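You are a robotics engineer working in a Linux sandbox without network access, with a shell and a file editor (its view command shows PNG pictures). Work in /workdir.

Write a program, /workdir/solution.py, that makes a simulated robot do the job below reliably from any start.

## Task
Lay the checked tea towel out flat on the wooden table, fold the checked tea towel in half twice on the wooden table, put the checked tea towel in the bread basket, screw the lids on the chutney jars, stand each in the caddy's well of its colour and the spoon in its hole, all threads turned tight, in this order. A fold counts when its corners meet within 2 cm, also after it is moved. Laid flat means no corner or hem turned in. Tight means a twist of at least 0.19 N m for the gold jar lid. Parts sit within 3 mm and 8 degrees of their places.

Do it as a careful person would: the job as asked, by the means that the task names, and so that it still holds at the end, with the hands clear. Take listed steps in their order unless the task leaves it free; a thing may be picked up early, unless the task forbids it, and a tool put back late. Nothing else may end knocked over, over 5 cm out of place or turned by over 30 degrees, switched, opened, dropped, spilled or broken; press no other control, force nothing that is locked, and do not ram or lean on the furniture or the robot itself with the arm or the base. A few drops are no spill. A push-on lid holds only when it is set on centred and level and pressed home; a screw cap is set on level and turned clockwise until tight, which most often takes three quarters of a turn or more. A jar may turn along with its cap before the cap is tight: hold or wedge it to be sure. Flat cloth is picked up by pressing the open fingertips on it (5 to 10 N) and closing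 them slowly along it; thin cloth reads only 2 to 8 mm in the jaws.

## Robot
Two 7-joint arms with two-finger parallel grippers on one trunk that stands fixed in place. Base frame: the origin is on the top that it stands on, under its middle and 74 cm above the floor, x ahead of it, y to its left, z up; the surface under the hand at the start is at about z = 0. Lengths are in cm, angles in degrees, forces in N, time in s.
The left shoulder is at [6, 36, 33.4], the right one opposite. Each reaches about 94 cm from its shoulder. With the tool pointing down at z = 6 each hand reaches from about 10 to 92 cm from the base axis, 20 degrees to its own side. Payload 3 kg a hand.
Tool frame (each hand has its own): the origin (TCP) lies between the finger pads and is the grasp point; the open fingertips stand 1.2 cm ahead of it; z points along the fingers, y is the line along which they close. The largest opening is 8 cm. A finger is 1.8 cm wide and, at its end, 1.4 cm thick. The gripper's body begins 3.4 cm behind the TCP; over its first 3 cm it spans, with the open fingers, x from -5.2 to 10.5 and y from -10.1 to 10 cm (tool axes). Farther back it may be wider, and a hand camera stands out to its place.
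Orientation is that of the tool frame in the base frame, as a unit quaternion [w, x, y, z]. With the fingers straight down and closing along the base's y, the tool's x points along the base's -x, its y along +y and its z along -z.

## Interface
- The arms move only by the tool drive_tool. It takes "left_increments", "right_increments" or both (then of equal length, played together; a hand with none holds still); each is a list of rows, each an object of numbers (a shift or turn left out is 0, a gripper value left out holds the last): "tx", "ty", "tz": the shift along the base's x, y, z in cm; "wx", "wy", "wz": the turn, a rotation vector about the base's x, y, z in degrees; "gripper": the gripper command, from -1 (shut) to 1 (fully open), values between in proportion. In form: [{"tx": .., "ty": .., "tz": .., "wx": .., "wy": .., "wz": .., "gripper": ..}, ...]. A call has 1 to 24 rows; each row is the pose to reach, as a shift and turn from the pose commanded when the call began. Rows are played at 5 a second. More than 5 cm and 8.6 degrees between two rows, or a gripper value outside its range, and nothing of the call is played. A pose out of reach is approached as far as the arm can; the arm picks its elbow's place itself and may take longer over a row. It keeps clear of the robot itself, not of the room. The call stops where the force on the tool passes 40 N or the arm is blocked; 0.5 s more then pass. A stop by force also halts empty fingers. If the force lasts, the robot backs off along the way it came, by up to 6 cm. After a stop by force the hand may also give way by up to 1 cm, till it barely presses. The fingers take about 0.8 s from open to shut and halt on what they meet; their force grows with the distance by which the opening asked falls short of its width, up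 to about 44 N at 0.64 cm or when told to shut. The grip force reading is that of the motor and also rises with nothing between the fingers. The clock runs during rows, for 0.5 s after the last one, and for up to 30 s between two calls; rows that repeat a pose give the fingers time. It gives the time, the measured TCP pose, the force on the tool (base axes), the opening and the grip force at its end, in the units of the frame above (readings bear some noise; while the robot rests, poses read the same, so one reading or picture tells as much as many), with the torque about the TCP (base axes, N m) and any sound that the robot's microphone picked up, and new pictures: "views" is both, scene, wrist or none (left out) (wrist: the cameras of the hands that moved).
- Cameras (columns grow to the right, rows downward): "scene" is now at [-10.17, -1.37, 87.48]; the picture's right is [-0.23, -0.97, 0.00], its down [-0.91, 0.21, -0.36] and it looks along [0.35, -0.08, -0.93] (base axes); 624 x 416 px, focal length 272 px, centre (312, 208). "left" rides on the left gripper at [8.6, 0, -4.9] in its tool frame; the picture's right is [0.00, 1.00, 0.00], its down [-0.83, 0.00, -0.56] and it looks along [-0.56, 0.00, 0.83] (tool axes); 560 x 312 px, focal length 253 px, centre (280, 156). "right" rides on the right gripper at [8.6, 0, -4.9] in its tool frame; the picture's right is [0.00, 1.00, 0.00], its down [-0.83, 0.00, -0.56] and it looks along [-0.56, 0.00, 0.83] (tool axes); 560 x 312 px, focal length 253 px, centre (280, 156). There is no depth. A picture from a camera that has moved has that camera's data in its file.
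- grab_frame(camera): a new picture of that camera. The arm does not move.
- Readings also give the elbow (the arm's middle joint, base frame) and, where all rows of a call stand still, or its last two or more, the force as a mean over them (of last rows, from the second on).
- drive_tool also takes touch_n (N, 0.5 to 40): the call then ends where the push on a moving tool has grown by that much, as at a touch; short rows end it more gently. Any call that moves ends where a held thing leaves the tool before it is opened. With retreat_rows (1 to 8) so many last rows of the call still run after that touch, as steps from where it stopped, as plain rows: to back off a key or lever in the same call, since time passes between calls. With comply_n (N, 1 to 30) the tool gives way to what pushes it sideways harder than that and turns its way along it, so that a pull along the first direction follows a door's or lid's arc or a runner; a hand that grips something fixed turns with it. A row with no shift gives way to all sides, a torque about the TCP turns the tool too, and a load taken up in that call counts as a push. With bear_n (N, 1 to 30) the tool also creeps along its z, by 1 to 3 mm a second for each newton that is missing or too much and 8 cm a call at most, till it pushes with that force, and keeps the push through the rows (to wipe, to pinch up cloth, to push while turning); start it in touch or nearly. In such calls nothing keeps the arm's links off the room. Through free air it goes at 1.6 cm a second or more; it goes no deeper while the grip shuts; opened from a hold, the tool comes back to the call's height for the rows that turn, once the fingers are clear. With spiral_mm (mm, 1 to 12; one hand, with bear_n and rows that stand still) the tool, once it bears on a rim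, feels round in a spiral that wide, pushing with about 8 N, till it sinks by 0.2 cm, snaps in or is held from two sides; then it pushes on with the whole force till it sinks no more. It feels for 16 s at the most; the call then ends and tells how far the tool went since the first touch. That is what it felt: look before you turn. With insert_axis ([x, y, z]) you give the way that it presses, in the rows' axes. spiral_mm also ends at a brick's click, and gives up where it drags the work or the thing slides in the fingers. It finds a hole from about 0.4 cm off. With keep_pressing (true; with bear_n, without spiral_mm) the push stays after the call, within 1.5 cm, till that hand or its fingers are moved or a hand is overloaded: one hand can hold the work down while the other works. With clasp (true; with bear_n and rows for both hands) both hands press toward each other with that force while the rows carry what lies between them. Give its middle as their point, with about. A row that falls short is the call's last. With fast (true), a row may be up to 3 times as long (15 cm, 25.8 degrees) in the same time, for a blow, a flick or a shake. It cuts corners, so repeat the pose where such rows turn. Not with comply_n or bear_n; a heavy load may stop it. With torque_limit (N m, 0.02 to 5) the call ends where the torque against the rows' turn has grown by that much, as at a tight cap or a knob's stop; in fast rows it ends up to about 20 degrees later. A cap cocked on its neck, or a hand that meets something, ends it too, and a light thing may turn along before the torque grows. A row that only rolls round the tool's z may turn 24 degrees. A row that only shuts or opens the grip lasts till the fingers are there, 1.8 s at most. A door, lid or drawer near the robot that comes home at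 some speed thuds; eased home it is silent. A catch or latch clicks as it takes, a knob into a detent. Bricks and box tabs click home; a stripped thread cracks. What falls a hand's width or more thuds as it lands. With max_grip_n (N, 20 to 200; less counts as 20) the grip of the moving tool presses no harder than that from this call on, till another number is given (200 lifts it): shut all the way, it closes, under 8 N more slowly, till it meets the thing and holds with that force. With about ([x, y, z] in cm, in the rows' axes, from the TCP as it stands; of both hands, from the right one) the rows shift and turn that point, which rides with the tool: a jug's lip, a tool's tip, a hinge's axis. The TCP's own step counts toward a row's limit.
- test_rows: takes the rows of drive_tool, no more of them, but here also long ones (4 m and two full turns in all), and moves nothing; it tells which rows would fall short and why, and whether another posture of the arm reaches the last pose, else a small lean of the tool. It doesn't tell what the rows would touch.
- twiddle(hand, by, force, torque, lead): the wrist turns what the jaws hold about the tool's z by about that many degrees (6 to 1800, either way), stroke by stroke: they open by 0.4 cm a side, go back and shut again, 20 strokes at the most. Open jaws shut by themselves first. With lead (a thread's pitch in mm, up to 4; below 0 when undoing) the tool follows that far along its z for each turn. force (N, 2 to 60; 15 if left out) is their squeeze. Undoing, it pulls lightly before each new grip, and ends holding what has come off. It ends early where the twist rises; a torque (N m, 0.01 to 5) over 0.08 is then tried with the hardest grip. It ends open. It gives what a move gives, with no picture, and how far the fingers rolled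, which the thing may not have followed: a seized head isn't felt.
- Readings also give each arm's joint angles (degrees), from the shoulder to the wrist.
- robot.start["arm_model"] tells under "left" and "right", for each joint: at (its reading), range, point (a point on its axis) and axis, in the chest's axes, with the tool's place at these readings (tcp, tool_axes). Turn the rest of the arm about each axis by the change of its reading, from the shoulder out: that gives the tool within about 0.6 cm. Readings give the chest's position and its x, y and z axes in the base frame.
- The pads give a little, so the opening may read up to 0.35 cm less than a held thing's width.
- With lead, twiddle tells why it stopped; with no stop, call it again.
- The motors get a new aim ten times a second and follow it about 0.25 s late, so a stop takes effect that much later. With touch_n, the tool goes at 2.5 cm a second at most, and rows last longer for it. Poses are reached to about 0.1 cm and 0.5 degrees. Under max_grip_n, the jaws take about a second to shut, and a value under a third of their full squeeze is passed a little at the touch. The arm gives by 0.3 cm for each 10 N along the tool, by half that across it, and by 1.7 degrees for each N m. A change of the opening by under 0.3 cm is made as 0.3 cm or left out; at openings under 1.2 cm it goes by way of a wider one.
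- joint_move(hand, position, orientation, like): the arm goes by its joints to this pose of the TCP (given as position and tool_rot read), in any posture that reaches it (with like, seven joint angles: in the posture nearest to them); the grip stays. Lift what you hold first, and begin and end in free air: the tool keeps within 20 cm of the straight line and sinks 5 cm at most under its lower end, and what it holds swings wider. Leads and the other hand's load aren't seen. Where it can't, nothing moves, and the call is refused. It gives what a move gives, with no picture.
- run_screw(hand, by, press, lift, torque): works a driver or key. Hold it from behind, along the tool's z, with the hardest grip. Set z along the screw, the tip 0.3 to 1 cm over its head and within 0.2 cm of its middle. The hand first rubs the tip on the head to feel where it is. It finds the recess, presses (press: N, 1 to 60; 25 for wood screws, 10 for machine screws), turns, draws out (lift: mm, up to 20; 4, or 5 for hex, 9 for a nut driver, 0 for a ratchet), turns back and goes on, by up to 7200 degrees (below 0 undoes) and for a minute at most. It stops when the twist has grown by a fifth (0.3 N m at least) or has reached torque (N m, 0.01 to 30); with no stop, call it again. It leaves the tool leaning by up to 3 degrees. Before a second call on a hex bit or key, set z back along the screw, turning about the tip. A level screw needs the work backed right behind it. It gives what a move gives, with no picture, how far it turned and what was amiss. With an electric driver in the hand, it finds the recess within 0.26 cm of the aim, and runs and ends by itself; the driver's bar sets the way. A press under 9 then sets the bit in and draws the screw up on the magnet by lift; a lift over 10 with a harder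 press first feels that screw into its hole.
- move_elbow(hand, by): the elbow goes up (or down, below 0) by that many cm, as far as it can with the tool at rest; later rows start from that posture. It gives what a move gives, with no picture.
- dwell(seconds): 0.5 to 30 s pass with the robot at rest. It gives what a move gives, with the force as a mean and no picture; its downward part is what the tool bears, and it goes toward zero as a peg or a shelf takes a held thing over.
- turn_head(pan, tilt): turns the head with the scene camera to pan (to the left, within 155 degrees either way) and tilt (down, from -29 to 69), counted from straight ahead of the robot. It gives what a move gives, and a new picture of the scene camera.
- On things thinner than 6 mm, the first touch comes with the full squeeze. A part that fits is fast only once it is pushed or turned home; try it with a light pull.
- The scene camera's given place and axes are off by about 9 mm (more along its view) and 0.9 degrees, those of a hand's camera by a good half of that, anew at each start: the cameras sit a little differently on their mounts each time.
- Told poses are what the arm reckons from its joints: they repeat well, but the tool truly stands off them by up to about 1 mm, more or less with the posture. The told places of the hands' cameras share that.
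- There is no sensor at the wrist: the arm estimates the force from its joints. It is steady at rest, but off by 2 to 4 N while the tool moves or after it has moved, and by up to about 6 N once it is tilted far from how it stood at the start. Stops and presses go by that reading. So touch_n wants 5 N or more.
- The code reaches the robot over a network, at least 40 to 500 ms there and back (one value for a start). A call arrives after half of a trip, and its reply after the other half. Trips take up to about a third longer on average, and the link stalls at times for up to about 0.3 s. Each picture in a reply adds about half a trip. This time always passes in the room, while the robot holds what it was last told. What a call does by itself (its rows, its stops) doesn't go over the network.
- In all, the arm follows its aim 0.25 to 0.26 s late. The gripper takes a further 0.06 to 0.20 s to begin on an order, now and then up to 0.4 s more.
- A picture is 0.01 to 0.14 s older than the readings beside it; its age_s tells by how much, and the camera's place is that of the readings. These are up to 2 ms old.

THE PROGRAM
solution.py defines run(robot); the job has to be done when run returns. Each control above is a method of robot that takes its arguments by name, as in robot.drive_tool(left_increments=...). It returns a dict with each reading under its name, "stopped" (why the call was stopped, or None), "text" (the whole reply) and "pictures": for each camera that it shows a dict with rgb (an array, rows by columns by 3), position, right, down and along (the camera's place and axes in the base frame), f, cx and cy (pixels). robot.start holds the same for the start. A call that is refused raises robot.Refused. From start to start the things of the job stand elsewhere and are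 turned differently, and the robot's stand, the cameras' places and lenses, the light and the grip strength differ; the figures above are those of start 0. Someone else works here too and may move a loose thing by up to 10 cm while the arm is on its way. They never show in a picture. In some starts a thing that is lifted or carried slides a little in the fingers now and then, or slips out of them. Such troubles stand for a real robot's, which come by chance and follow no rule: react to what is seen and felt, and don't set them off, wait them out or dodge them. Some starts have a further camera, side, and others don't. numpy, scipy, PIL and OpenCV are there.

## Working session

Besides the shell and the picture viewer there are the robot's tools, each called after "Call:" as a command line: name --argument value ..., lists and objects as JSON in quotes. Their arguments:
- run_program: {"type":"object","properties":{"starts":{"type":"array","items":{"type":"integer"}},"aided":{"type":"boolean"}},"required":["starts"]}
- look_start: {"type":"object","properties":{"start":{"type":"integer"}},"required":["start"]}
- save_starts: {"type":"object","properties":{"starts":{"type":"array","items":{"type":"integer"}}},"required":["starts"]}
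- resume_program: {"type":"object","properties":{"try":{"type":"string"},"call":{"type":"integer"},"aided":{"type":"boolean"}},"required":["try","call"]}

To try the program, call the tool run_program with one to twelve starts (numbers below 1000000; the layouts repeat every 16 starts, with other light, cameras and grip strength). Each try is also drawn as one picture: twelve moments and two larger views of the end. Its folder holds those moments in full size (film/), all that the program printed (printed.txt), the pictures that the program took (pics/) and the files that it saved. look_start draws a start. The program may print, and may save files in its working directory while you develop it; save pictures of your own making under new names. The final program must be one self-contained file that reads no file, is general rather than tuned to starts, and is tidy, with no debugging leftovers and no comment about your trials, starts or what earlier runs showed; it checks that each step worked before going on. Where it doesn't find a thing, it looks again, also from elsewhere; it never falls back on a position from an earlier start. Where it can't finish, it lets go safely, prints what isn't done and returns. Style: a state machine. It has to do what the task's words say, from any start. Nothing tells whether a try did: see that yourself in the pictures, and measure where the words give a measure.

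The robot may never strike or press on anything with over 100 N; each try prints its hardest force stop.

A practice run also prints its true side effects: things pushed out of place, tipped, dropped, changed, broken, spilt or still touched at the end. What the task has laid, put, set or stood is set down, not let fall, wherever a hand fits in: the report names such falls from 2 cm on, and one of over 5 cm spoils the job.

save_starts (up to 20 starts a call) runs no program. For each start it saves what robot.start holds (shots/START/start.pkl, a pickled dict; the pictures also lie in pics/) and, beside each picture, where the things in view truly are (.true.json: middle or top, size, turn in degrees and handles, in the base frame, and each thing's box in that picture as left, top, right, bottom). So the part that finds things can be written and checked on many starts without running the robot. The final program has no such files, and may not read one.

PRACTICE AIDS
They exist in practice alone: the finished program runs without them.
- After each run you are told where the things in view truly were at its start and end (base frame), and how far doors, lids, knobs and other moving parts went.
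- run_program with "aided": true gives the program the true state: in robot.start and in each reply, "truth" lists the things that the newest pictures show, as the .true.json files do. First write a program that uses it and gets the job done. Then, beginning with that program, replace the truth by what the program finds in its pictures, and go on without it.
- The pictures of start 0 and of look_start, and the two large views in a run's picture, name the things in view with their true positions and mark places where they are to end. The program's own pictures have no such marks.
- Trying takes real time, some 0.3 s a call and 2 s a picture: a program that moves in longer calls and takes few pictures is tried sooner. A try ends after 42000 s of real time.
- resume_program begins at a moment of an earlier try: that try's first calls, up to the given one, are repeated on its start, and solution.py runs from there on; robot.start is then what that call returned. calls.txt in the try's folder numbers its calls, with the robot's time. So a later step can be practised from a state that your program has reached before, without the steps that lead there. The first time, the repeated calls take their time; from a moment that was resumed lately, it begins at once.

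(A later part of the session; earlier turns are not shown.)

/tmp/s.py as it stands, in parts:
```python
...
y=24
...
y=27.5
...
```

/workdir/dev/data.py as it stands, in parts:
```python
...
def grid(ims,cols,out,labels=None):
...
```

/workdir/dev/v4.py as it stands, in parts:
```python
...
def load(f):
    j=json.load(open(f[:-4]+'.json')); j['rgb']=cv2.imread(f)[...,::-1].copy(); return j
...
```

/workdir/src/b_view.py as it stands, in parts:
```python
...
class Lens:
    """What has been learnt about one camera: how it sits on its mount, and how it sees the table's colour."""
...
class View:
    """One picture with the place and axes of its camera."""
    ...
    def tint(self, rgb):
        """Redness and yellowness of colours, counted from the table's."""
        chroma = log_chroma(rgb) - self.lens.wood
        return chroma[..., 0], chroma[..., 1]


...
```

View /tmp/m.png

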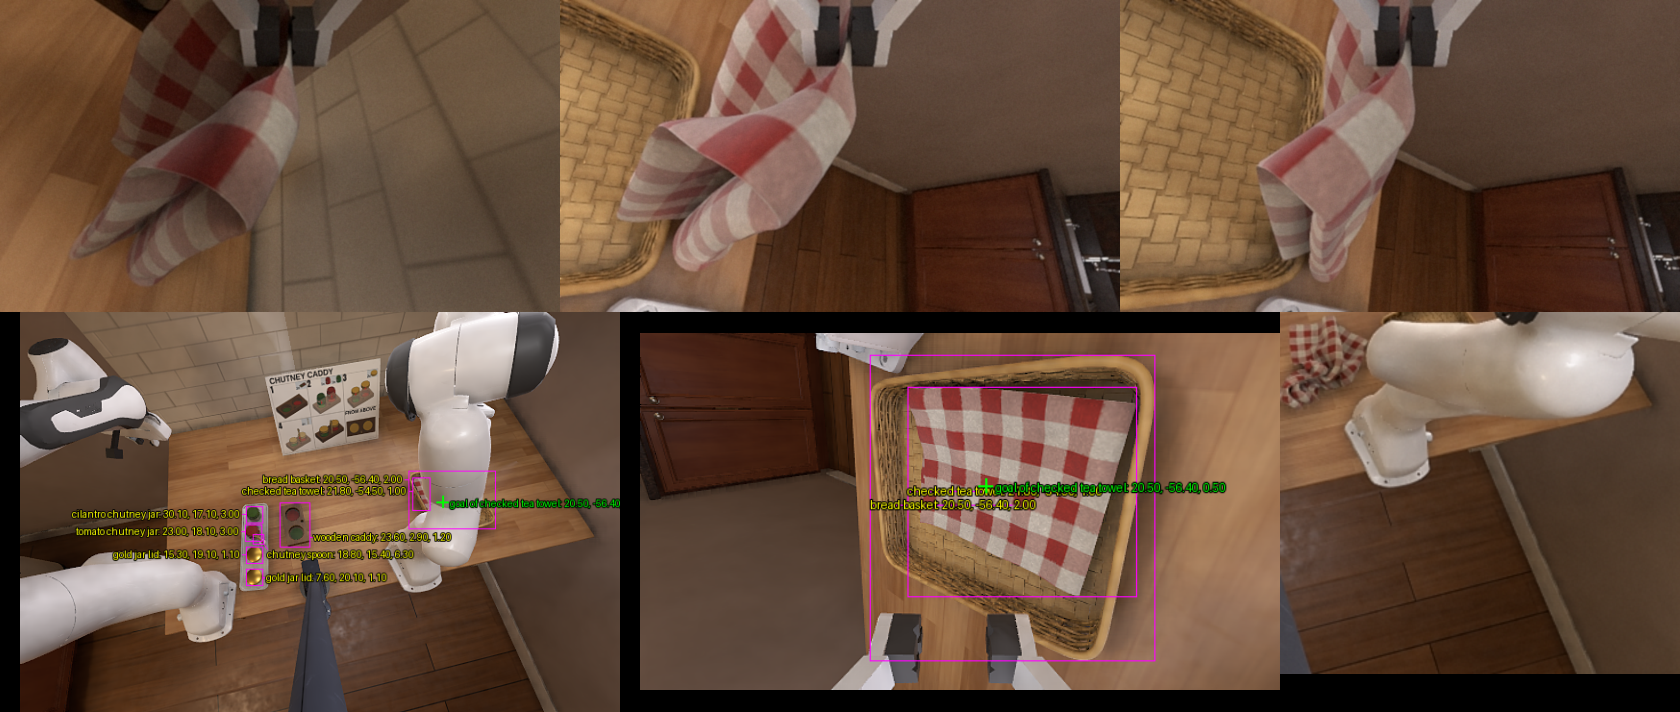

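```bash
cd /workdir
cat dev/env.py dev/data.py; cat src/c_parts.py | sed -n 1,202p
```

```text
import sys,glob; sys.path.insert(0,'/workdir/dev')
from data import pics,grid
for _f in sorted(glob.glob('/workdir/src/[a-y]_*.py')): exec(compile(open(_f).read(),_f,'exec'))
np.set_printoptions(precision=2,suppress=True,linewidth=200)
def tt(T,name): return [t for t in T if name in t['name'] and 'centre' in t]
import json,pickle,glob,os,re,numpy as np,cv2
def pics(d):
    """[(name, picture dict, truth list)]"""
    times={int(l.split()[0]):float(l.split()[1]) for l in open(d+'/calls.txt') if l[0].isdigit()}
    T=pickle.load(open(d+'/truth.pkl','rb')) if os.path.exists(d+'/truth.pkl') else None
    out=[]
    for f in sorted(glob.glob(d+'/pics/*.png')):
        n=os.path.basename(f)[:-4]; k=int(n.split('_')[0])
        if k==0: continue
        j=json.load(open(f[:-4]+'.json')); j['rgb']=cv2.imread(f)[...,::-1].copy()
        out.append([n,j,None,k])
    if T:
        G=[t[1] for t in T if t[0] is None]
        if len(G)==len(out)-1 and len(out)>10: G.insert(10,G[9])
        for o,g in zip(out,G): o[2]=g
    return [o[:3] for o in out]
def grid(ims,cols,out,labels=None):
    h=max(i.shape[0] for i in ims); w=max(i.shape[1] for i in ims); R=(len(ims)+cols-1)//cols
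    M=np.zeros((R*h,cols*w,3),np.uint8)
    for k,i in enumerate(ims):
        if i.ndim==2: i=np.dstack([i]*3)
        i=np.ascontiguousarray(np.clip(i,0,255).astype(np.uint8)[...,::-1])
        if labels: cv2.putText(i,str(labels[k]),(2,11),0,.4,(255,255,0))
        M[k//cols*h:k//cols*h+i.shape[0],k%cols*w:k%cols*w+i.shape[1]]=i
    cv2.imwrite(out,M)


# ---------------------------------------------------------------- finding the jars, lids and caddy

COLOURS = ("green", "red")
LID_RADIUS, LID_HEIGHT = 2.7, 1.4
TRAY_FLOOR = 0.4
JAR_HEIGHT, CLOSED_JAR_HEIGHT = 5.2, 5.6
CHUTNEY_RADIUS, CHUTNEY_LEVEL = 2.15, 5.0
CADDY_TOP, WELL_FLOOR = 2.4, 0.6
WELL_RADIUS, WELL_OFFSET = 2.875, 3.73
HOLE_OFFSET = 2.92
HOLDER_TOP, SPOON_TOP = 2.6, 12.3


def colour_mask(view, rgb, colour):
    red, yellow = view.tint(rgb)
    with np.errstate(invalid="ignore"):
        if colour == "green":
            return (red < -0.25) & (yellow - red > 0.25)
        if colour == "red":
            return (red > 0.1) & (red - yellow > 0.33)
        return (red > -0.25) & (red < 0.35) & (yellow > 0.24)


def find_discs(view, colour, z, radius, near, reach):
    """Rough middles of the round patches of one colour at the level z, the nearest first."""
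    grid = Grid(near - reach - 2 * radius, near + reach + 2 * radius, 0.15)
    mask = colour_mask(view, view.sample(grid.xy, z), colour)
    filled = grid.mean_over(mask, radius)
    score = filled - 0.8 * grid.mean_over(mask, 1.5 * radius)
    peaks = (score == cv2.dilate(score, grid.disc(radius))) & (filled > 0.6) & (score > 0.15)
    discs = []
    for xy in sorted(grid.xy[peaks], key=lambda xy: norm(xy - near)):
        if norm(xy - near) <= reach and all(norm(xy - other) > radius for other in discs):
            discs.append(xy)
    return discs


def fit_circle(view, guess, radius, top, contrast, bottom=None, reach=0.6):
    """Fits the outline of an upright round thing; returns its middle, its radius and how well it fits.

    `contrast` turns colours into a value that rises from the thing outward. On the side toward the
    camera the outline of a solid thing is its lower edge, at `bottom`.
    """
    step = 0.04
    angles = np.radians(np.arange(0, 360, 5))
    out = np.c_[np.cos(angles), np.sin(angles)]
    offsets = np.arange(-reach - 0.5, reach + 0.5, step)
    offsets = offsets[offsets > -radius]
    facing = (guess + radius * out - view.position[:2]) @ out.T
    levels = np.where(np.diag(facing) > 0, top, top if bottom is None else bottom)
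    colours = view.sample(guess + (radius + offsets)[None, :, None] * out[:, None], levels[:, None])
    rise = np.nan_to_num(ndimage.gaussian_filter1d(contrast(colours), (1.6), axis=1, order=1))
    rise = ndimage.gaussian_filter1d(rise, 0.7, axis=0, mode="wrap")
    rise /= max(np.percentile(rise.max(axis=1), 60), 1e-6)

    design = np.c_[out, np.ones(len(out))]
    shifts = np.arange(-reach, reach + 0.01, 0.06)
    trials = np.array(list(itertools.product(shifts, shifts, radius * np.linspace(-0.06, 0.06, 7))))
    columns = np.clip(np.rint((trials @ design.T - offsets[0]) / step).astype(int), 0, len(offsets) - 1)
    fit = trials[np.clip(rise, -1, 1)[np.arange(len(out)), columns].sum(axis=1).argmax()]
    for _ in range(4):
        weights = np.clip(rise, 0, None) ** 2 * np.exp(-((offsets - (design @ fit)[:, None]) / 0.12) ** 2)
        strength = np.clip(np.sqrt(weights.max(axis=1)), 0, 1)
        edges = weights @ offsets / np.maximum(weights.sum(axis=1), 1e-9)
        fit = np.linalg.lstsq(design * strength[:, None], edges * strength, rcond=None)[0]
    return guess + fit[:2], radius + fit[2], float(np.mean(strength > 0.35))


def blueness(rgb):
    return rgb[..., 2] / np.nanmean(rgb)


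def not_gold(rgb):
    return (rgb[..., 2] + 8) / (rgb[..., 1] + 8)


def not_coloured(rgb):
    return rgb.min(axis=-1) - rgb.max(axis=-1)


class Caddy:
    """Where the caddy stands, from the middles of its two wells."""

    def __init__(self, green, red):
        self.centre = (green + red) / 2
        self.along = unit(red - green)
        self.yaw = heading(self.along) - 90
        self.wells = {"green": self.centre - WELL_OFFSET * self.along, "red": self.centre + WELL_OFFSET * self.along}
        self.hole = self.centre + HOLE_OFFSET * toward(self.yaw)


def find_well(view, floor):
    """The middle of the well whose coloured floor is seen at this place."""
    middle, _, fit = fit_circle(view, floor, WELL_RADIUS, CADDY_TOP, blueness, reach=0.7)
    return middle if fit > 0.5 else None


def find_empty_wells(view, near, reach):
    """The middles of the green and the red well, told from the two jars by the dark hole beside them."""
    floors = [find_discs(view, colour, WELL_FLOOR, 2.1, near, reach + WELL_OFFSET) for colour in COLOURS]
    for pair in itertools.product(*floors):
        if abs(norm(pair[1] - pair[0]) - 2 * WELL_OFFSET) > 1.0:
            continue
        wells = [find_well(view, floor) for floor in pair]
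        if all(well is not None for well in wells) and shows_hole(view, Caddy(*wells).hole):
            return wells
    return None


def shows_hole(view, xy):
    ring = np.array([[toward(angle) for angle in range(0, 360, 30)]])
    inner, outer = (view.sample(xy + r * ring, CADDY_TOP) for r in (0.2, 0.85))
    red, yellow = view.tint(np.median(outer, axis=1))
    return np.median(inner) < 0.7 * np.median(outer) and red[0] > -0.2 and yellow[0] < 0.1


def calibrate(lens, sightings):
    """Finds how a camera sits on its mount, from pictures of the two wells; returns the misfit left."""
    pixels = [view.project(with_height(wells, CADDY_TOP)) for view, wells in sightings]

    def misfit(unknowns):
        lens.mount = unknowns[:6]
        ends = unknowns[6:8] + WELL_OFFSET * np.outer([-1, 1], toward(unknowns[8]))
        errors = [view.ground(seen, CADDY_TOP) - ends for (view, _), seen in zip(sightings, pixels)]
        return np.r_[np.ravel(errors) / 0.04, lens.mount / 0.5]

    first = Caddy(*sightings[0][1])
    errors = misfit(least_squares(misfit, np.r_[lens.mount, first.centre, first.yaw + 90], loss="soft_l1").x)
    return 0.04 * np.abs(errors[:-6]).max()


def fit_lid(view, guess, top):
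    """The middle of a lid whose top lies at this level, or None."""
    middle, radius, fit = fit_circle(view, guess, LID_RADIUS, top, not_gold, top - LID_HEIGHT)
    return middle if fit > 0.6 and -0.07 < radius / LID_RADIUS - 1 < 0.12 else None


def find_lid(view, near, top, reach=2.0):
    middles = (fit_lid(view, guess, top) for guess in find_discs(view, "gold", top - 0.3, LID_RADIUS, near, reach))
    return next((middle for middle in middles if middle is not None), None)


def find_lids(view, near, reach):
    """All lids around a place, as (middle, level of the top); the level follows from how large they look."""
    lids = {}
    for level in (TRAY_FLOOR + LID_HEIGHT, CADDY_TOP + LID_HEIGHT, TRAY_FLOOR + CLOSED_JAR_HEIGHT):
        for guess in find_discs(view, "gold", level - 0.3, LID_RADIUS, near, reach):
            middle, radius, fit = fit_circle(view, guess, LID_RADIUS, level, not_gold, level - LID_HEIGHT)
            misfit, pixel = abs(radius / LID_RADIUS - 1), view.project(with_height(middle, level))
            twin = next((key for key in lids if norm(pixel - key) < 12), tuple(pixel))
            if fit > 0.6 and misfit < lids.get(twin, (0.12,))[0]:
                lids[twin] = (misfit, middle, level)
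    return [(middle, level) for _, middle, level in lids.values()]


def find_open_jar(view, colour, near, reach, caddy):
    """The middle of an open jar, from the chutney in its mouth, or None."""
    well = view.ground(view.project(with_height(caddy.wells[colour], WELL_FLOOR)), CHUTNEY_LEVEL)
    for guess in find_discs(view, colour, CHUTNEY_LEVEL, CHUTNEY_RADIUS, near, reach):
        middle, radius, fit = fit_circle(view, guess, CHUTNEY_RADIUS, CHUTNEY_LEVEL, not_coloured)
        if fit > 0.45 and 1.95 < radius < 2.4 and norm(middle - well) > 2.0:
            return middle
    return None


def tanness(view, xy, z):
    return np.clip((view.tint(view.sample(xy, z))[1] + 0.27) / 0.22, 0, 1)


def find_spoon(view, near, reach):
    """The foot of the spoon: a tan stem that rises out of the holder's grey ring. None if it isn't seen."""
    grid = Grid(near - reach - 1, near + reach + 1, 0.08)
    tan = cv2.GaussianBlur(np.nan_to_num(tanness(view, grid.xy, HOLDER_TOP), nan=0.5), (0, 0), 1.0)
    away = grid.xy - view.position[:2]
    away /= np.linalg.norm(away, axis=2, keepdims=True) + 1e-6

    def around(radius, angles):
        turns = [np.array([toward(angle), left_of(toward(angle))]) for angle in angles]
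        return np.array([grid.at(tan, grid.xy + radius * away @ turn) for turn in turns])

    ring = around(0.75, range(75, 286, 30))
    stem = np.concatenate([around(0.28, range(0, 360, 60)), around(0.8, [0])])
    score = stem.mean(axis=0) - ring.mean(axis=0) - 0.5 * ring.max(axis=0)
    score[np.linalg.norm(grid.xy - near, axis=2) > reach] = 0
    best = np.unravel_index(score.argmax(), score.shape)
    return grid.xy[best] if score[best] > 0.35 else None


def find_hole(view, near, top):
    """The middle of a narrow dark hole close to this place, or None."""
    middle, radius, fit = fit_circle(view, near, 0.47, top, blueness, reach=0.36)
    return middle if fit > 0.6 and 0.33 < radius < 0.7 else None


def spoon_stands(view, foot):
    """Tells whether a tan stem rises straight up from this place on the darker, greyer caddy."""
    heights = np.linspace(CADDY_TOP + 1.0, SPOON_TOP - 3.0, 10)[None]
    stem = np.median(view.sample(np.tile(foot, (1, 10, 1)), heights)[0], axis=0)
    top = np.median(view.sample(foot + np.array([[toward(angle) for angle in range(0, 360, 30)]]), CADDY_TOP)[0], axis=0)
    return stem[0] > 1.25 * top[0] or (stem[0] > 0.8 * top[0] and view.tint(stem)[1] - view.tint(top)[1] > 0.1)
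```

```bash
cd /workdir && cat src/h_jars.py
```

```text
# ---------------------------------------------------------------- the jars and the spoon

BENCH = vec(22, 10)  # about the middle between the tray and the caddy
LID_OPENING = 6.5
THREAD_DEPTH = 0.23  # a lid sinks at least this far as it runs down its thread
SPOON_GRIP_HEIGHT, SPOON_LEAN = 8.3, -40.0
SPOON_WAITS = pose((58, 40), 12, 0, SPOON_LEAN)
OPEN, CAPPED, TIGHT, STOOD = "open", "capped", "tight", "stood"


class JarWork:
    """States for the jars and the spoon. Each one returns the state that follows.

    The spoon stands too close to the jars for a hand to work on them, so the left hand takes it
    first and holds it aside while the right hand closes the jars and stands them in the caddy.
    """

    def __init__(self, worker):
        self.worker = worker
        self.caddy = None
        self.jars = {}  # colour: middle
        self.stage = dict.fromkeys(COLOURS, OPEN)
        self.lids = []  # (middle, level of the top) of the loose lids
        self.loose_height = {}  # colour: the hand's height while it bore on the lid before the first turn
        self.holder = None
        self.spoon_tip = None  # where the held spoon's tip is from the TCP, ahead and to the left
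        self.spoon_turn = 0.0
        self.spoon_stood = False
        self.colour = COLOURS[0]  # the jar that is being worked on
        self.taken_at = None  # the pose at which the right hand took what it holds

    def undone(self):
        steps = [f"screwing the lid on the {c} jar" for c in COLOURS if self.stage[c] in (OPEN, CAPPED)]
        steps += [f"standing the {c} jar in its well" for c in COLOURS if self.stage[c] != STOOD]
        return steps + ([] if self.spoon_stood else ["standing the spoon in its hole"])

    # ---- looking

    def search(self, hand, find, what, first=None):
        """Looks down from one place after another until `find` sees what it is after."""
        places = [(BENCH + vec(*shift), 36) for shift in ((0, 0), (6, -9), (7, 7), (-4, -5), (18, 0))]
        for xy, height in ([first] if first else []) + places:
            try:
                found = find(self.worker.look_down(hand, xy, height, -26.0))
            except Setback:
                continue
            if found is not None:
                return found
        raise Setback(f"{what} is not to be seen")

    def calibrate_cameras(self):
        """Learns how each hand's camera sits, from views of the caddy at several turns and heights."""
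        worker = self.worker
        worker.move(left=[pose((45, 10), 32, -20), PARKED["left"]], right=PARKED["right"])
        for hand, side in (("right", 1), ("left", -1)):
            worker.lenses[hand].mount = np.zeros(6)
            self.caddy = Caddy(*self.search(hand, lambda view: find_empty_wells(view, BENCH, 25), "the caddy"))
            sightings = []
            for yaw, ahead, height, lean in ((140, 0, 23, -22), (105, 5, 34, -30), (90, -3, 23, -24),
                                             (40, -9, 24, -12), (10, 4, 34, -32), (-25, 0, 23, -30)):
                goal = view_pose(self.caddy.centre + ahead * toward(side * yaw), height, side * yaw, lean)
                path = worker.route(hand, goal, 16.0)
                if path is not None:
                    worker.move(**{hand: path})
                    view = worker.view(hand)
                    wells = find_empty_wells(view, self.caddy.centre, 12)
                    sightings += [] if wells is None else [(view, np.array(wells))]
            if len(sightings) < 3 or calibrate(worker.lenses[hand], sightings) > 0.25:
                raise Setback(f"the {hand} camera's views of the caddy don't agree")
            worker.park(hand)

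    def take_stock(self, view):
        """Notes where the caddy, the jars and the loose lids are; None unless this view shows them all."""
        lids = find_lids(view, BENCH, 30)
        caddy = self.caddy_in(view, lids)
        if caddy is None:
            return None
        jars = {c: caddy.wells[c] if self.stage[c] == STOOD else find_open_jar(view, c, BENCH, 30, caddy)
                for c in COLOURS}
        high = [xy for xy, level in lids if level > 5 and all(j is None or norm(xy - j) > 2 for j in jars.values())]
        covered = [c for c in COLOURS if jars[c] is None]
        if len(high) < len(covered) or any(c not in self.jars for c in covered):
            return None
        choice = min(itertools.permutations(high, len(covered)),
                     key=lambda spots: sum(norm(xy - self.jars[c]) ** 0.5 for c, xy in zip(covered, spots)))
        jars.update(zip(covered, choice))
        loose = [(xy, level) for xy, level in lids if all(norm(xy - jar) > 2 for jar in jars.values())]
        stage = {c: CAPPED if c in covered and self.stage[c] == OPEN else self.stage[c] for c in COLOURS}
        stage.update({c: OPEN for c in COLOURS if c not in covered and stage[c] != STOOD})
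        if not loose and OPEN in stage.values():
            return None
        self.caddy, self.jars, self.lids, self.stage = caddy, jars, loose, stage
        return True

    def caddy_in(self, view, lids):
        """The caddy, from its empty wells and from the lids of the jars that stand in it."""
        if STOOD not in self.stage.values():
            wells = find_empty_wells(view, self.caddy.centre, 16)
            return wells and Caddy(*wells)
        top = WELL_FLOOR + CLOSED_JAR_HEIGHT
        tops = [view.ground(view.project(with_height(xy, level)), top) for xy, level in lids if level > 5]
        options = [tops if self.stage[c] == STOOD else
                   [find_well(view, xy) for xy in find_discs(view, c, WELL_FLOOR, 2.1, self.caddy.wells[c], 14)]
                   for c in COLOURS]
        caddies = [Caddy(green, red) for green, red in itertools.product(*options)
                   if green is not None and red is not None and abs(norm(red - green) - 2 * WELL_OFFSET) < 0.5]
        caddies = [caddy for caddy in caddies if caddy.along @ self.caddy.along > 0.5]
        return min(caddies, key=lambda caddy: norm(caddy.centre - self.caddy.centre), default=None)

    def find_caddy(self, hand):
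        near = (self.caddy.centre, 24)
        self.caddy = self.search(hand, lambda v: self.caddy_in(v, find_lids(v, BENCH, 30)), "the caddy", near)

    def find_jar(self, over):
        """Measures where the jar in hand stands, from straight above it."""
        near = self.jars[self.colour]
        view = self.worker.look_down("right", near, 21, over=over)
        if self.stage[self.colour] == OPEN:
            jar = find_open_jar(view, self.colour, near, 2.0, self.caddy)
        else:
            jar = find_lid(view, near, TRAY_FLOOR + CLOSED_JAR_HEIGHT)
        if jar is None:
            raise Setback(f"the {self.colour} jar is no longer where it was")
        self.jars[self.colour] = jar
        return jar

    def posts(self, but):
        """What stands on the table, as upright posts, leaving out the thing at `but`."""
        posts = [(*xy, LID_RADIUS, 6.3) for xy in self.jars.values()] + [(*xy, LID_RADIUS, z) for xy, z in self.lids]
        posts = [post for post in posts if norm(post[:2] - but) > 1.5]
        if norm(self.holder - but) > 1.5:
            posts.append((*self.holder, 1.2, HOLDER_TOP))
        if norm(self.caddy.centre - but) > 6.5:
            posts += [(*(self.caddy.centre + d * self.caddy.along), 4.4, CADDY_TOP) for d in (-4, 0, 4)]
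        return posts

    # ---- states

    def choose_step(self):
        if self.spoon_stood:
            return self.check_result
        if self.spoon_tip is None:
            return self.take_spoon
        if not self.worker.holds("left", 0.4, 1.2):
            self.spoon_tip = None
            raise Setback("the spoon has slipped from the hand")
        if all(stage == STOOD for stage in self.stage.values()):
            return self.stand_spoon
        self.search("right", self.take_stock, "a jar, a lid or the caddy")
        for stage, state, order in ((CAPPED, self.screw_lid, COLOURS), (OPEN, self.cap_jar, COLOURS),
                                    (TIGHT, self.stand_jar, COLOURS[::-1])):
            for self.colour in order:
                if self.stage[self.colour] == stage:
                    return state
        return self.choose_step

    def take_spoon(self):
        worker = self.worker
        worker.park("right")
        self.search("left", self.take_stock, "a jar, a lid or the caddy")
        self.holder = self.search("left", lambda view: find_spoon(view, BENCH, 22), "the spoon")
        square = nearest_turn(heading(self.jars["green"] - self.jars["red"]) - 90, -90, 180)
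        yaws = sorted(range(-130, -45, 3), key=lambda yaw: abs(yaw - square) / 100 - min(1.0, clearance(
            pose(self.holder, SPOON_GRIP_HEIGHT, yaw, SPOON_LEAN), 3, self.posts(self.holder))))
        over = SPOON_TOP + 4
        looks = [view_pose(self.holder + 6.5 * toward(yaw), 26, yaw, SPOON_LEAN) for yaw in yaws]
        yaw = worker.travel("left", looks, over, opening=3.0)[3]
        foot = find_spoon(worker.view("left"), self.holder, 2.5)
        if foot is None:
            raise Setback("the spoon is no longer where it was")

        grasp = pose(foot, SPOON_GRIP_HEIGHT, yaw, SPOON_LEAN)
        worker.move(left=[at_height(backed_off(grasp, 5), over), backed_off(grasp, 5)])
        if not worker.move(left=grasp, step=1.5, touch_n=8):
            worker.move(left=backed_off(grasp, 5))
            raise Setback("something is in the way to the spoon")
        worker.grip("left", 0, max_grip_n=30)
        if not worker.holds("left", 0.4, 1.2):
            worker.grip("left", 3.0)
            worker.move(left=backed_off(grasp, 5))
            raise Setback("the fingers missed the spoon")
        grasp = worker.pose("left")
        self.holder, self.spoon_tip, self.spoon_turn = foot, np.zeros(2), yaw - square
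        worker.move(left=shifted(grasp, z=3), step=1.0)
        worker.move(left=[shifted(grasp, z=7), view_pose(foot, grasp[2] + 16.3, yaw, SPOON_LEAN)], step=2.5)
        socket = find_hole(worker.view("left"), foot, HOLDER_TOP)
        offset = (foot if socket is None else socket) - grasp[:2]
        self.spoon_tip = vec(offset @ toward(yaw), offset @ toward(yaw + 90))
        worker.move(left=[pose((40, 22), 16, yaw, SPOON_LEAN), SPOON_WAITS], step=3.0)
        return self.choose_step

    def take_lid(self, lid, top):
        """Takes a lid by its rim with the right hand, at a turn and lean that keep clear of its neighbours."""
        worker, posts, z = self.worker, self.posts(lid), top + 0.1
        middle = mid_yaw("right", lid)
        grasps = [pose(lid, z, yaw, lean) for yaw in np.arange(middle - 130, middle + 101, 10) for lean in (0, 12, 20)]
        grasps.sort(key=lambda g: abs(g[3] - 110) / 300 + g[4] / 100 - min(0.8, clearance(g, LID_OPENING, posts)))
        worker.travel("right", HUB["right"], over=12, opening=LID_OPENING)
        grasp = next((g for g in grasps[:40] if worker.reaches("right", [at_height(g, z + 9), g])), None)
        if grasp is None:
            raise Setback("the lid is out of reach")
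        worker.move(right=at_height(grasp, z + 9))
        lid = find_lid(worker.view("right"), lid, top, reach=1.2)
        if lid is None:
            raise Setback("the lid is no longer where it was")
        worker.move(right=pose(lid, z + 5, *grasp[3:]))
        if worker.feel_down("right", z - 0.5, step=1.0) > z + 0.75:
            raise Setback("the fingers did not get down beside the lid")
        worker.move(right=shifted(worker.pose("right"), z=0.1))
        self.close_on("lid")
        worker.lift("right", z + 8, step=2.0)

    def close_on(self, what):
        self.worker.grip("right", 0, max_grip_n=200)
        if not self.worker.holds("right", 4.9, 5.7):
            raise Setback(f"the fingers missed the {what}")
        self.taken_at = self.worker.pose("right")

    def let_go(self, z):
        self.worker.grip("right", LID_OPENING + 0.3)
        self.taken_at = None
        self.worker.lift("right", z)

    def cap_jar(self):
        worker = self.worker
        lid, top = min(self.lids, key=lambda found: norm(found[0] - self.jars[self.colour]))
        self.take_lid(lid, top)
        lean, rest = self.taken_at[4], self.taken_at[2] - top + TRAY_FLOOR + JAR_HEIGHT + 0.7
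        jar = self.find_jar(over=11)
        worker.travel("right", [pose(jar, rest + 1.8, yaw, lean) for yaw in (90, 50, 130)], over=10)
        if not rest - 0.9 < worker.feel_down("right", rest - 1.0, step=0.3) < rest + 1.4:
            raise Setback("the lid did not come to rest on the jar")
        self.let_go(11)
        self.stage[self.colour] = CAPPED
        self.loose_height.pop(self.colour, None)
        return self.screw_lid

    def press_on_lid(self, jar):
        """Sets the open fingertips on the lid and bears on it; returns the hand's height."""
        worker, lowest = self.worker, CLOSED_JAR_HEIGHT + FINGERTIP
        starts = [pose(jar, lowest + 2.4, mid_yaw("right", jar) + turn) for turn in (135, 100, 60)]
        worker.travel("right", starts, over=lowest + 2.4, opening=3.6)
        if not lowest - 0.4 < worker.feel_down("right", lowest - 0.5, step=0.4) < lowest + 1.9:
            raise Setback("the fingertips did not meet the lid")
        worker.play({"right": [{"tz": 0.0}] * 6}, bear_n=30)
        return worker.pose("right")[2]

    def turn_lid(self, jar, angle):
        """Turns the lid while the press keeps the jar from turning along, then eases off."""
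        worker, sign = self.worker, math.copysign(1, angle)
        worker.play({"right": [{"wz": sign * 10.0 * i} for i in range(1, 5)]}, bear_n=30)
        drift, count = jar - worker.pose("right")[:2], math.ceil((abs(angle) - 40) / 13)
        rows = [{"wz": (angle - sign * 40) * i / count, "tx": drift[0] * min(1, i / 4), "ty": drift[1] * min(1, i / 4)}
                for i in range(1, count + 1)]
        worker.play({"right": rows}, bear_n=30)

    def ease_off(self):
        self.worker.play({"right": [{"tz": z} for z in (0.5, 1.0, 2.4)]})

    def screw_lid(self):
        """Runs the lid down its thread, then turns on under a firm press till the jar slips on its base."""
        jar = self.find_jar(over=11)
        loose = self.loose_height.setdefault(self.colour, self.press_on_lid(jar))
        for stroke, angle in enumerate((-235, -235, -235, -235)):
            self.turn_lid(jar, angle)
            self.ease_off()
            if loose - self.press_on_lid(jar) > THREAD_DEPTH and stroke > 0:
                self.turn_lid(jar, -60)
                self.worker.play({"right": [{"tz": -0.2, "wz": -6.0 * i} for i in range(-1, 9) if i]})
                self.ease_off()
                self.stage[self.colour] = TIGHT
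                return self.choose_step
        self.ease_off()
        return self.reseat_lid

    def reseat_lid(self):
        """Undoes a lid that would not run down, lifts it off and sets it on anew."""
        worker, jar = self.worker, self.find_jar(over=11)
        for _ in range(3):
            worker.travel("right", pose(jar, 9.3, mid_yaw("right", jar) - 110), over=9.3, opening=3.6)
            worker.feel_down("right", CLOSED_JAR_HEIGHT + FINGERTIP - 0.5, step=0.4)
            self.turn_lid(jar, 200)
            self.ease_off()
        self.lids = [(self.find_jar(over=11), TRAY_FLOOR + JAR_HEIGHT + 0.7)]
        self.stage[self.colour] = OPEN
        return self.cap_jar

    def stand_jar(self):
        worker = self.worker
        self.find_caddy("right")
        jar, well = self.find_jar(over=11), self.caddy.wells[self.colour]
        posts, z = self.posts(jar), TRAY_FLOOR + CLOSED_JAR_HEIGHT - 1.0
        across = nearest_turn(self.caddy.yaw + 90, 160, 180)
        yaws = sorted(np.arange(across - 180, across + 41, 10), key=lambda yaw: abs(yaw - across) / 300 - min(
            0.8, clearance(pose(jar, z, yaw), LID_OPENING, posts)))
        worker.travel("right", [pose(jar, z + 4, yaw) for yaw in yaws], over=z + 4, opening=LID_OPENING)
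        if worker.feel_down("right", z, step=1.0) > z + 0.4:
            raise Setback("the fingers did not get down beside the jar")
        self.close_on("jar")

        seated = self.taken_at[2] - TRAY_FLOOR + WELL_FLOOR
        path = self.way_to_well(jar, well, seated + 3.3, across)
        worker.lift("right", path[0][2], step=1.5)
        worker.move(right=path, step=2.5)
        if worker.feel_down("right", seated - 0.7, step=0.4) > seated + 0.3:
            worker.feel_down("right", seated - 0.7, step=0.3, force=9)
        if worker.pose("right")[2] > seated + 1.2:
            raise Setback("the jar did not slide into its well")
        worker.move(right=shifted(worker.pose("right"), z=0.1))
        self.let_go(12)
        view = worker.look_down("right", well, 21, over=12)
        if find_lid(view, well, WELL_FLOOR + CLOSED_JAR_HEIGHT, reach=1.0) is None:
            self.jars[self.colour] = well
            raise Setback("the jar does not stand in its well")
        self.stage[self.colour] = STOOD
        return self.choose_step

    def way_to_well(self, jar, well, z, across):
        """Poses that carry a jar low round the other jar, or else over it."""
        other = next(xy for colour, xy in self.jars.items() if colour != self.colour)
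        side = toward(self.caddy.yaw) * math.copysign(1, (jar - well) @ toward(self.caddy.yaw))
        for corners in ([well + 7 * side], [jar - 7 * side, well + 7 * side]):
            points = [jar] + corners + [well]
            line = np.concatenate([np.linspace(a, b, 20) for a, b in zip(points, points[1:])])
            if np.linalg.norm(line - other, axis=1).min() > 2 * LID_RADIUS + 1.0:
                break
        else:
            points, z = [jar, well], z + 3.6
        return [pose(jar, z, self.taken_at[3])] + [pose(xy, z, across) for xy in points[1:]]

    def stand_spoon(self):
        worker = self.worker
        worker.park("right")
        seated, depth = SPOON_GRIP_HEIGHT - TRAY_FLOOR + WELL_FLOOR, CADDY_TOP - WELL_FLOOR
        worker.travel("left", pose((38, 20), 17, -90, SPOON_LEAN), over=14, step=3.0)
        yaws = sorted(range(-150, -45, 3), key=lambda yaw: abs(yaw - self.caddy.yaw - self.spoon_turn))
        yaw = next((yaw for yaw in yaws if worker.reaches("left", [
            view_pose(self.caddy.hole, 25.5, yaw, SPOON_LEAN), pose(self.caddy.hole, seated, yaw, SPOON_LEAN)])), None)
        if yaw is None:
            raise Setback("the spoon's hole is out of reach")

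        def hole_in(view):
            caddy = self.caddy_in(view, find_lids(view, BENCH, 30))
            self.caddy = caddy or self.caddy
            return caddy and (caddy.hole, find_hole(view, caddy.hole, CADDY_TOP - 0.1))

        for height in (34, 25.5):
            worker.travel("left", view_pose(self.caddy.hole, height, yaw, SPOON_LEAN), over=16, step=3.0)
            found = hole_in(worker.view("left"))
        if found is None:
            raise Setback("the caddy is not to be seen")
        hole = found[0] if found[1] is None else (found[0] + found[1]) / 2
        aim = hole - self.spoon_tip[0] * toward(yaw) - self.spoon_tip[1] * toward(yaw + 90)

        worker.move(left=[pose(aim, seated + 8, yaw, SPOON_LEAN)], step=2.5)
        highest = 0.0
        for shift in [np.zeros(2)] + [r * toward(yaw + a) for r in (0.3, 0.6) for a in (0, 180, 90, 270, 45, 225)]:
            worker.move(left=pose(aim + shift, max(highest, seated + depth + 0.8) + 0.7, yaw, SPOON_LEAN), step=2.0)
            z = worker.feel_down("left", seated - 0.5, step=0.3)
            highest = max(highest, z)
            if z < max(seated + 1.0, highest - 1.2):
                break
            worker.lift("left", z + 1.0)
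        else:
            worker.lift("left", 17)
            raise Setback("the spoon did not find its hole")
        worker.grip("left", 3.0)
        self.spoon_tip, self.spoon_stood = None, True
        away = backed_off(worker.pose("left"), 4.5)
        worker.move(left=[away, at_height(away, SPOON_TOP + 4)], step=2.0)
        return self.check_result

    def check_result(self):
        self.find_caddy("left")
        view = self.worker.look_down("left", self.caddy.hole + 2.0 * toward(self.caddy.yaw), 28, over=17)
        self.spoon_stood = spoon_stands(view, self.caddy.hole)
        if not self.spoon_stood:
            raise Setback("the spoon does not stand in its hole")
        return None

    def recover(self):
        """Puts back what the right hand still holds, and gets it clear."""
        worker = self.worker
        if self.taken_at is not None and worker.holds("right", 4.5, 5.7):
            worker.travel("right", shifted(self.taken_at, z=2.5), over=self.taken_at[2] + 7, step=2.5)
            worker.feel_down("right", self.taken_at[2] - 1.0, step=0.4)
        if worker.pose("right")[2] < 12:
            self.let_go(12)
        self.taken_at = None


def backed_off(p, distance):
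    """The pose that lies this far back along the fingers."""
    return np.r_[p[:3] - distance * rotation(p).apply([0, 0, 1]), p[3:]]
```

```bash
cd /workdir && cat > /tmp/b1.py <<'E'
exec(open('/workdir/dev/env.py').read())
import pickle
ims=[]
for s in (0,1,2,3,5,8):
    S=pickle.load(open(f'/workdir/shots/{s}/start.pkl','rb'))
    v=View(S['pictures']['right'],Lens())
    rgb=cv2.GaussianBlur(v.rgb,(0,0),1.5); r,y=v.tint(rgb)
    ims+= [v.rgb[::2,::2], 128+400*r[::2,::2], 128+400*y[::2,::2], 128+400*(y-r)[::2,::2]]
grid(ims,4,'/tmp/m.png')
E
python /tmp/b1.py
```

```text
(no output)
```

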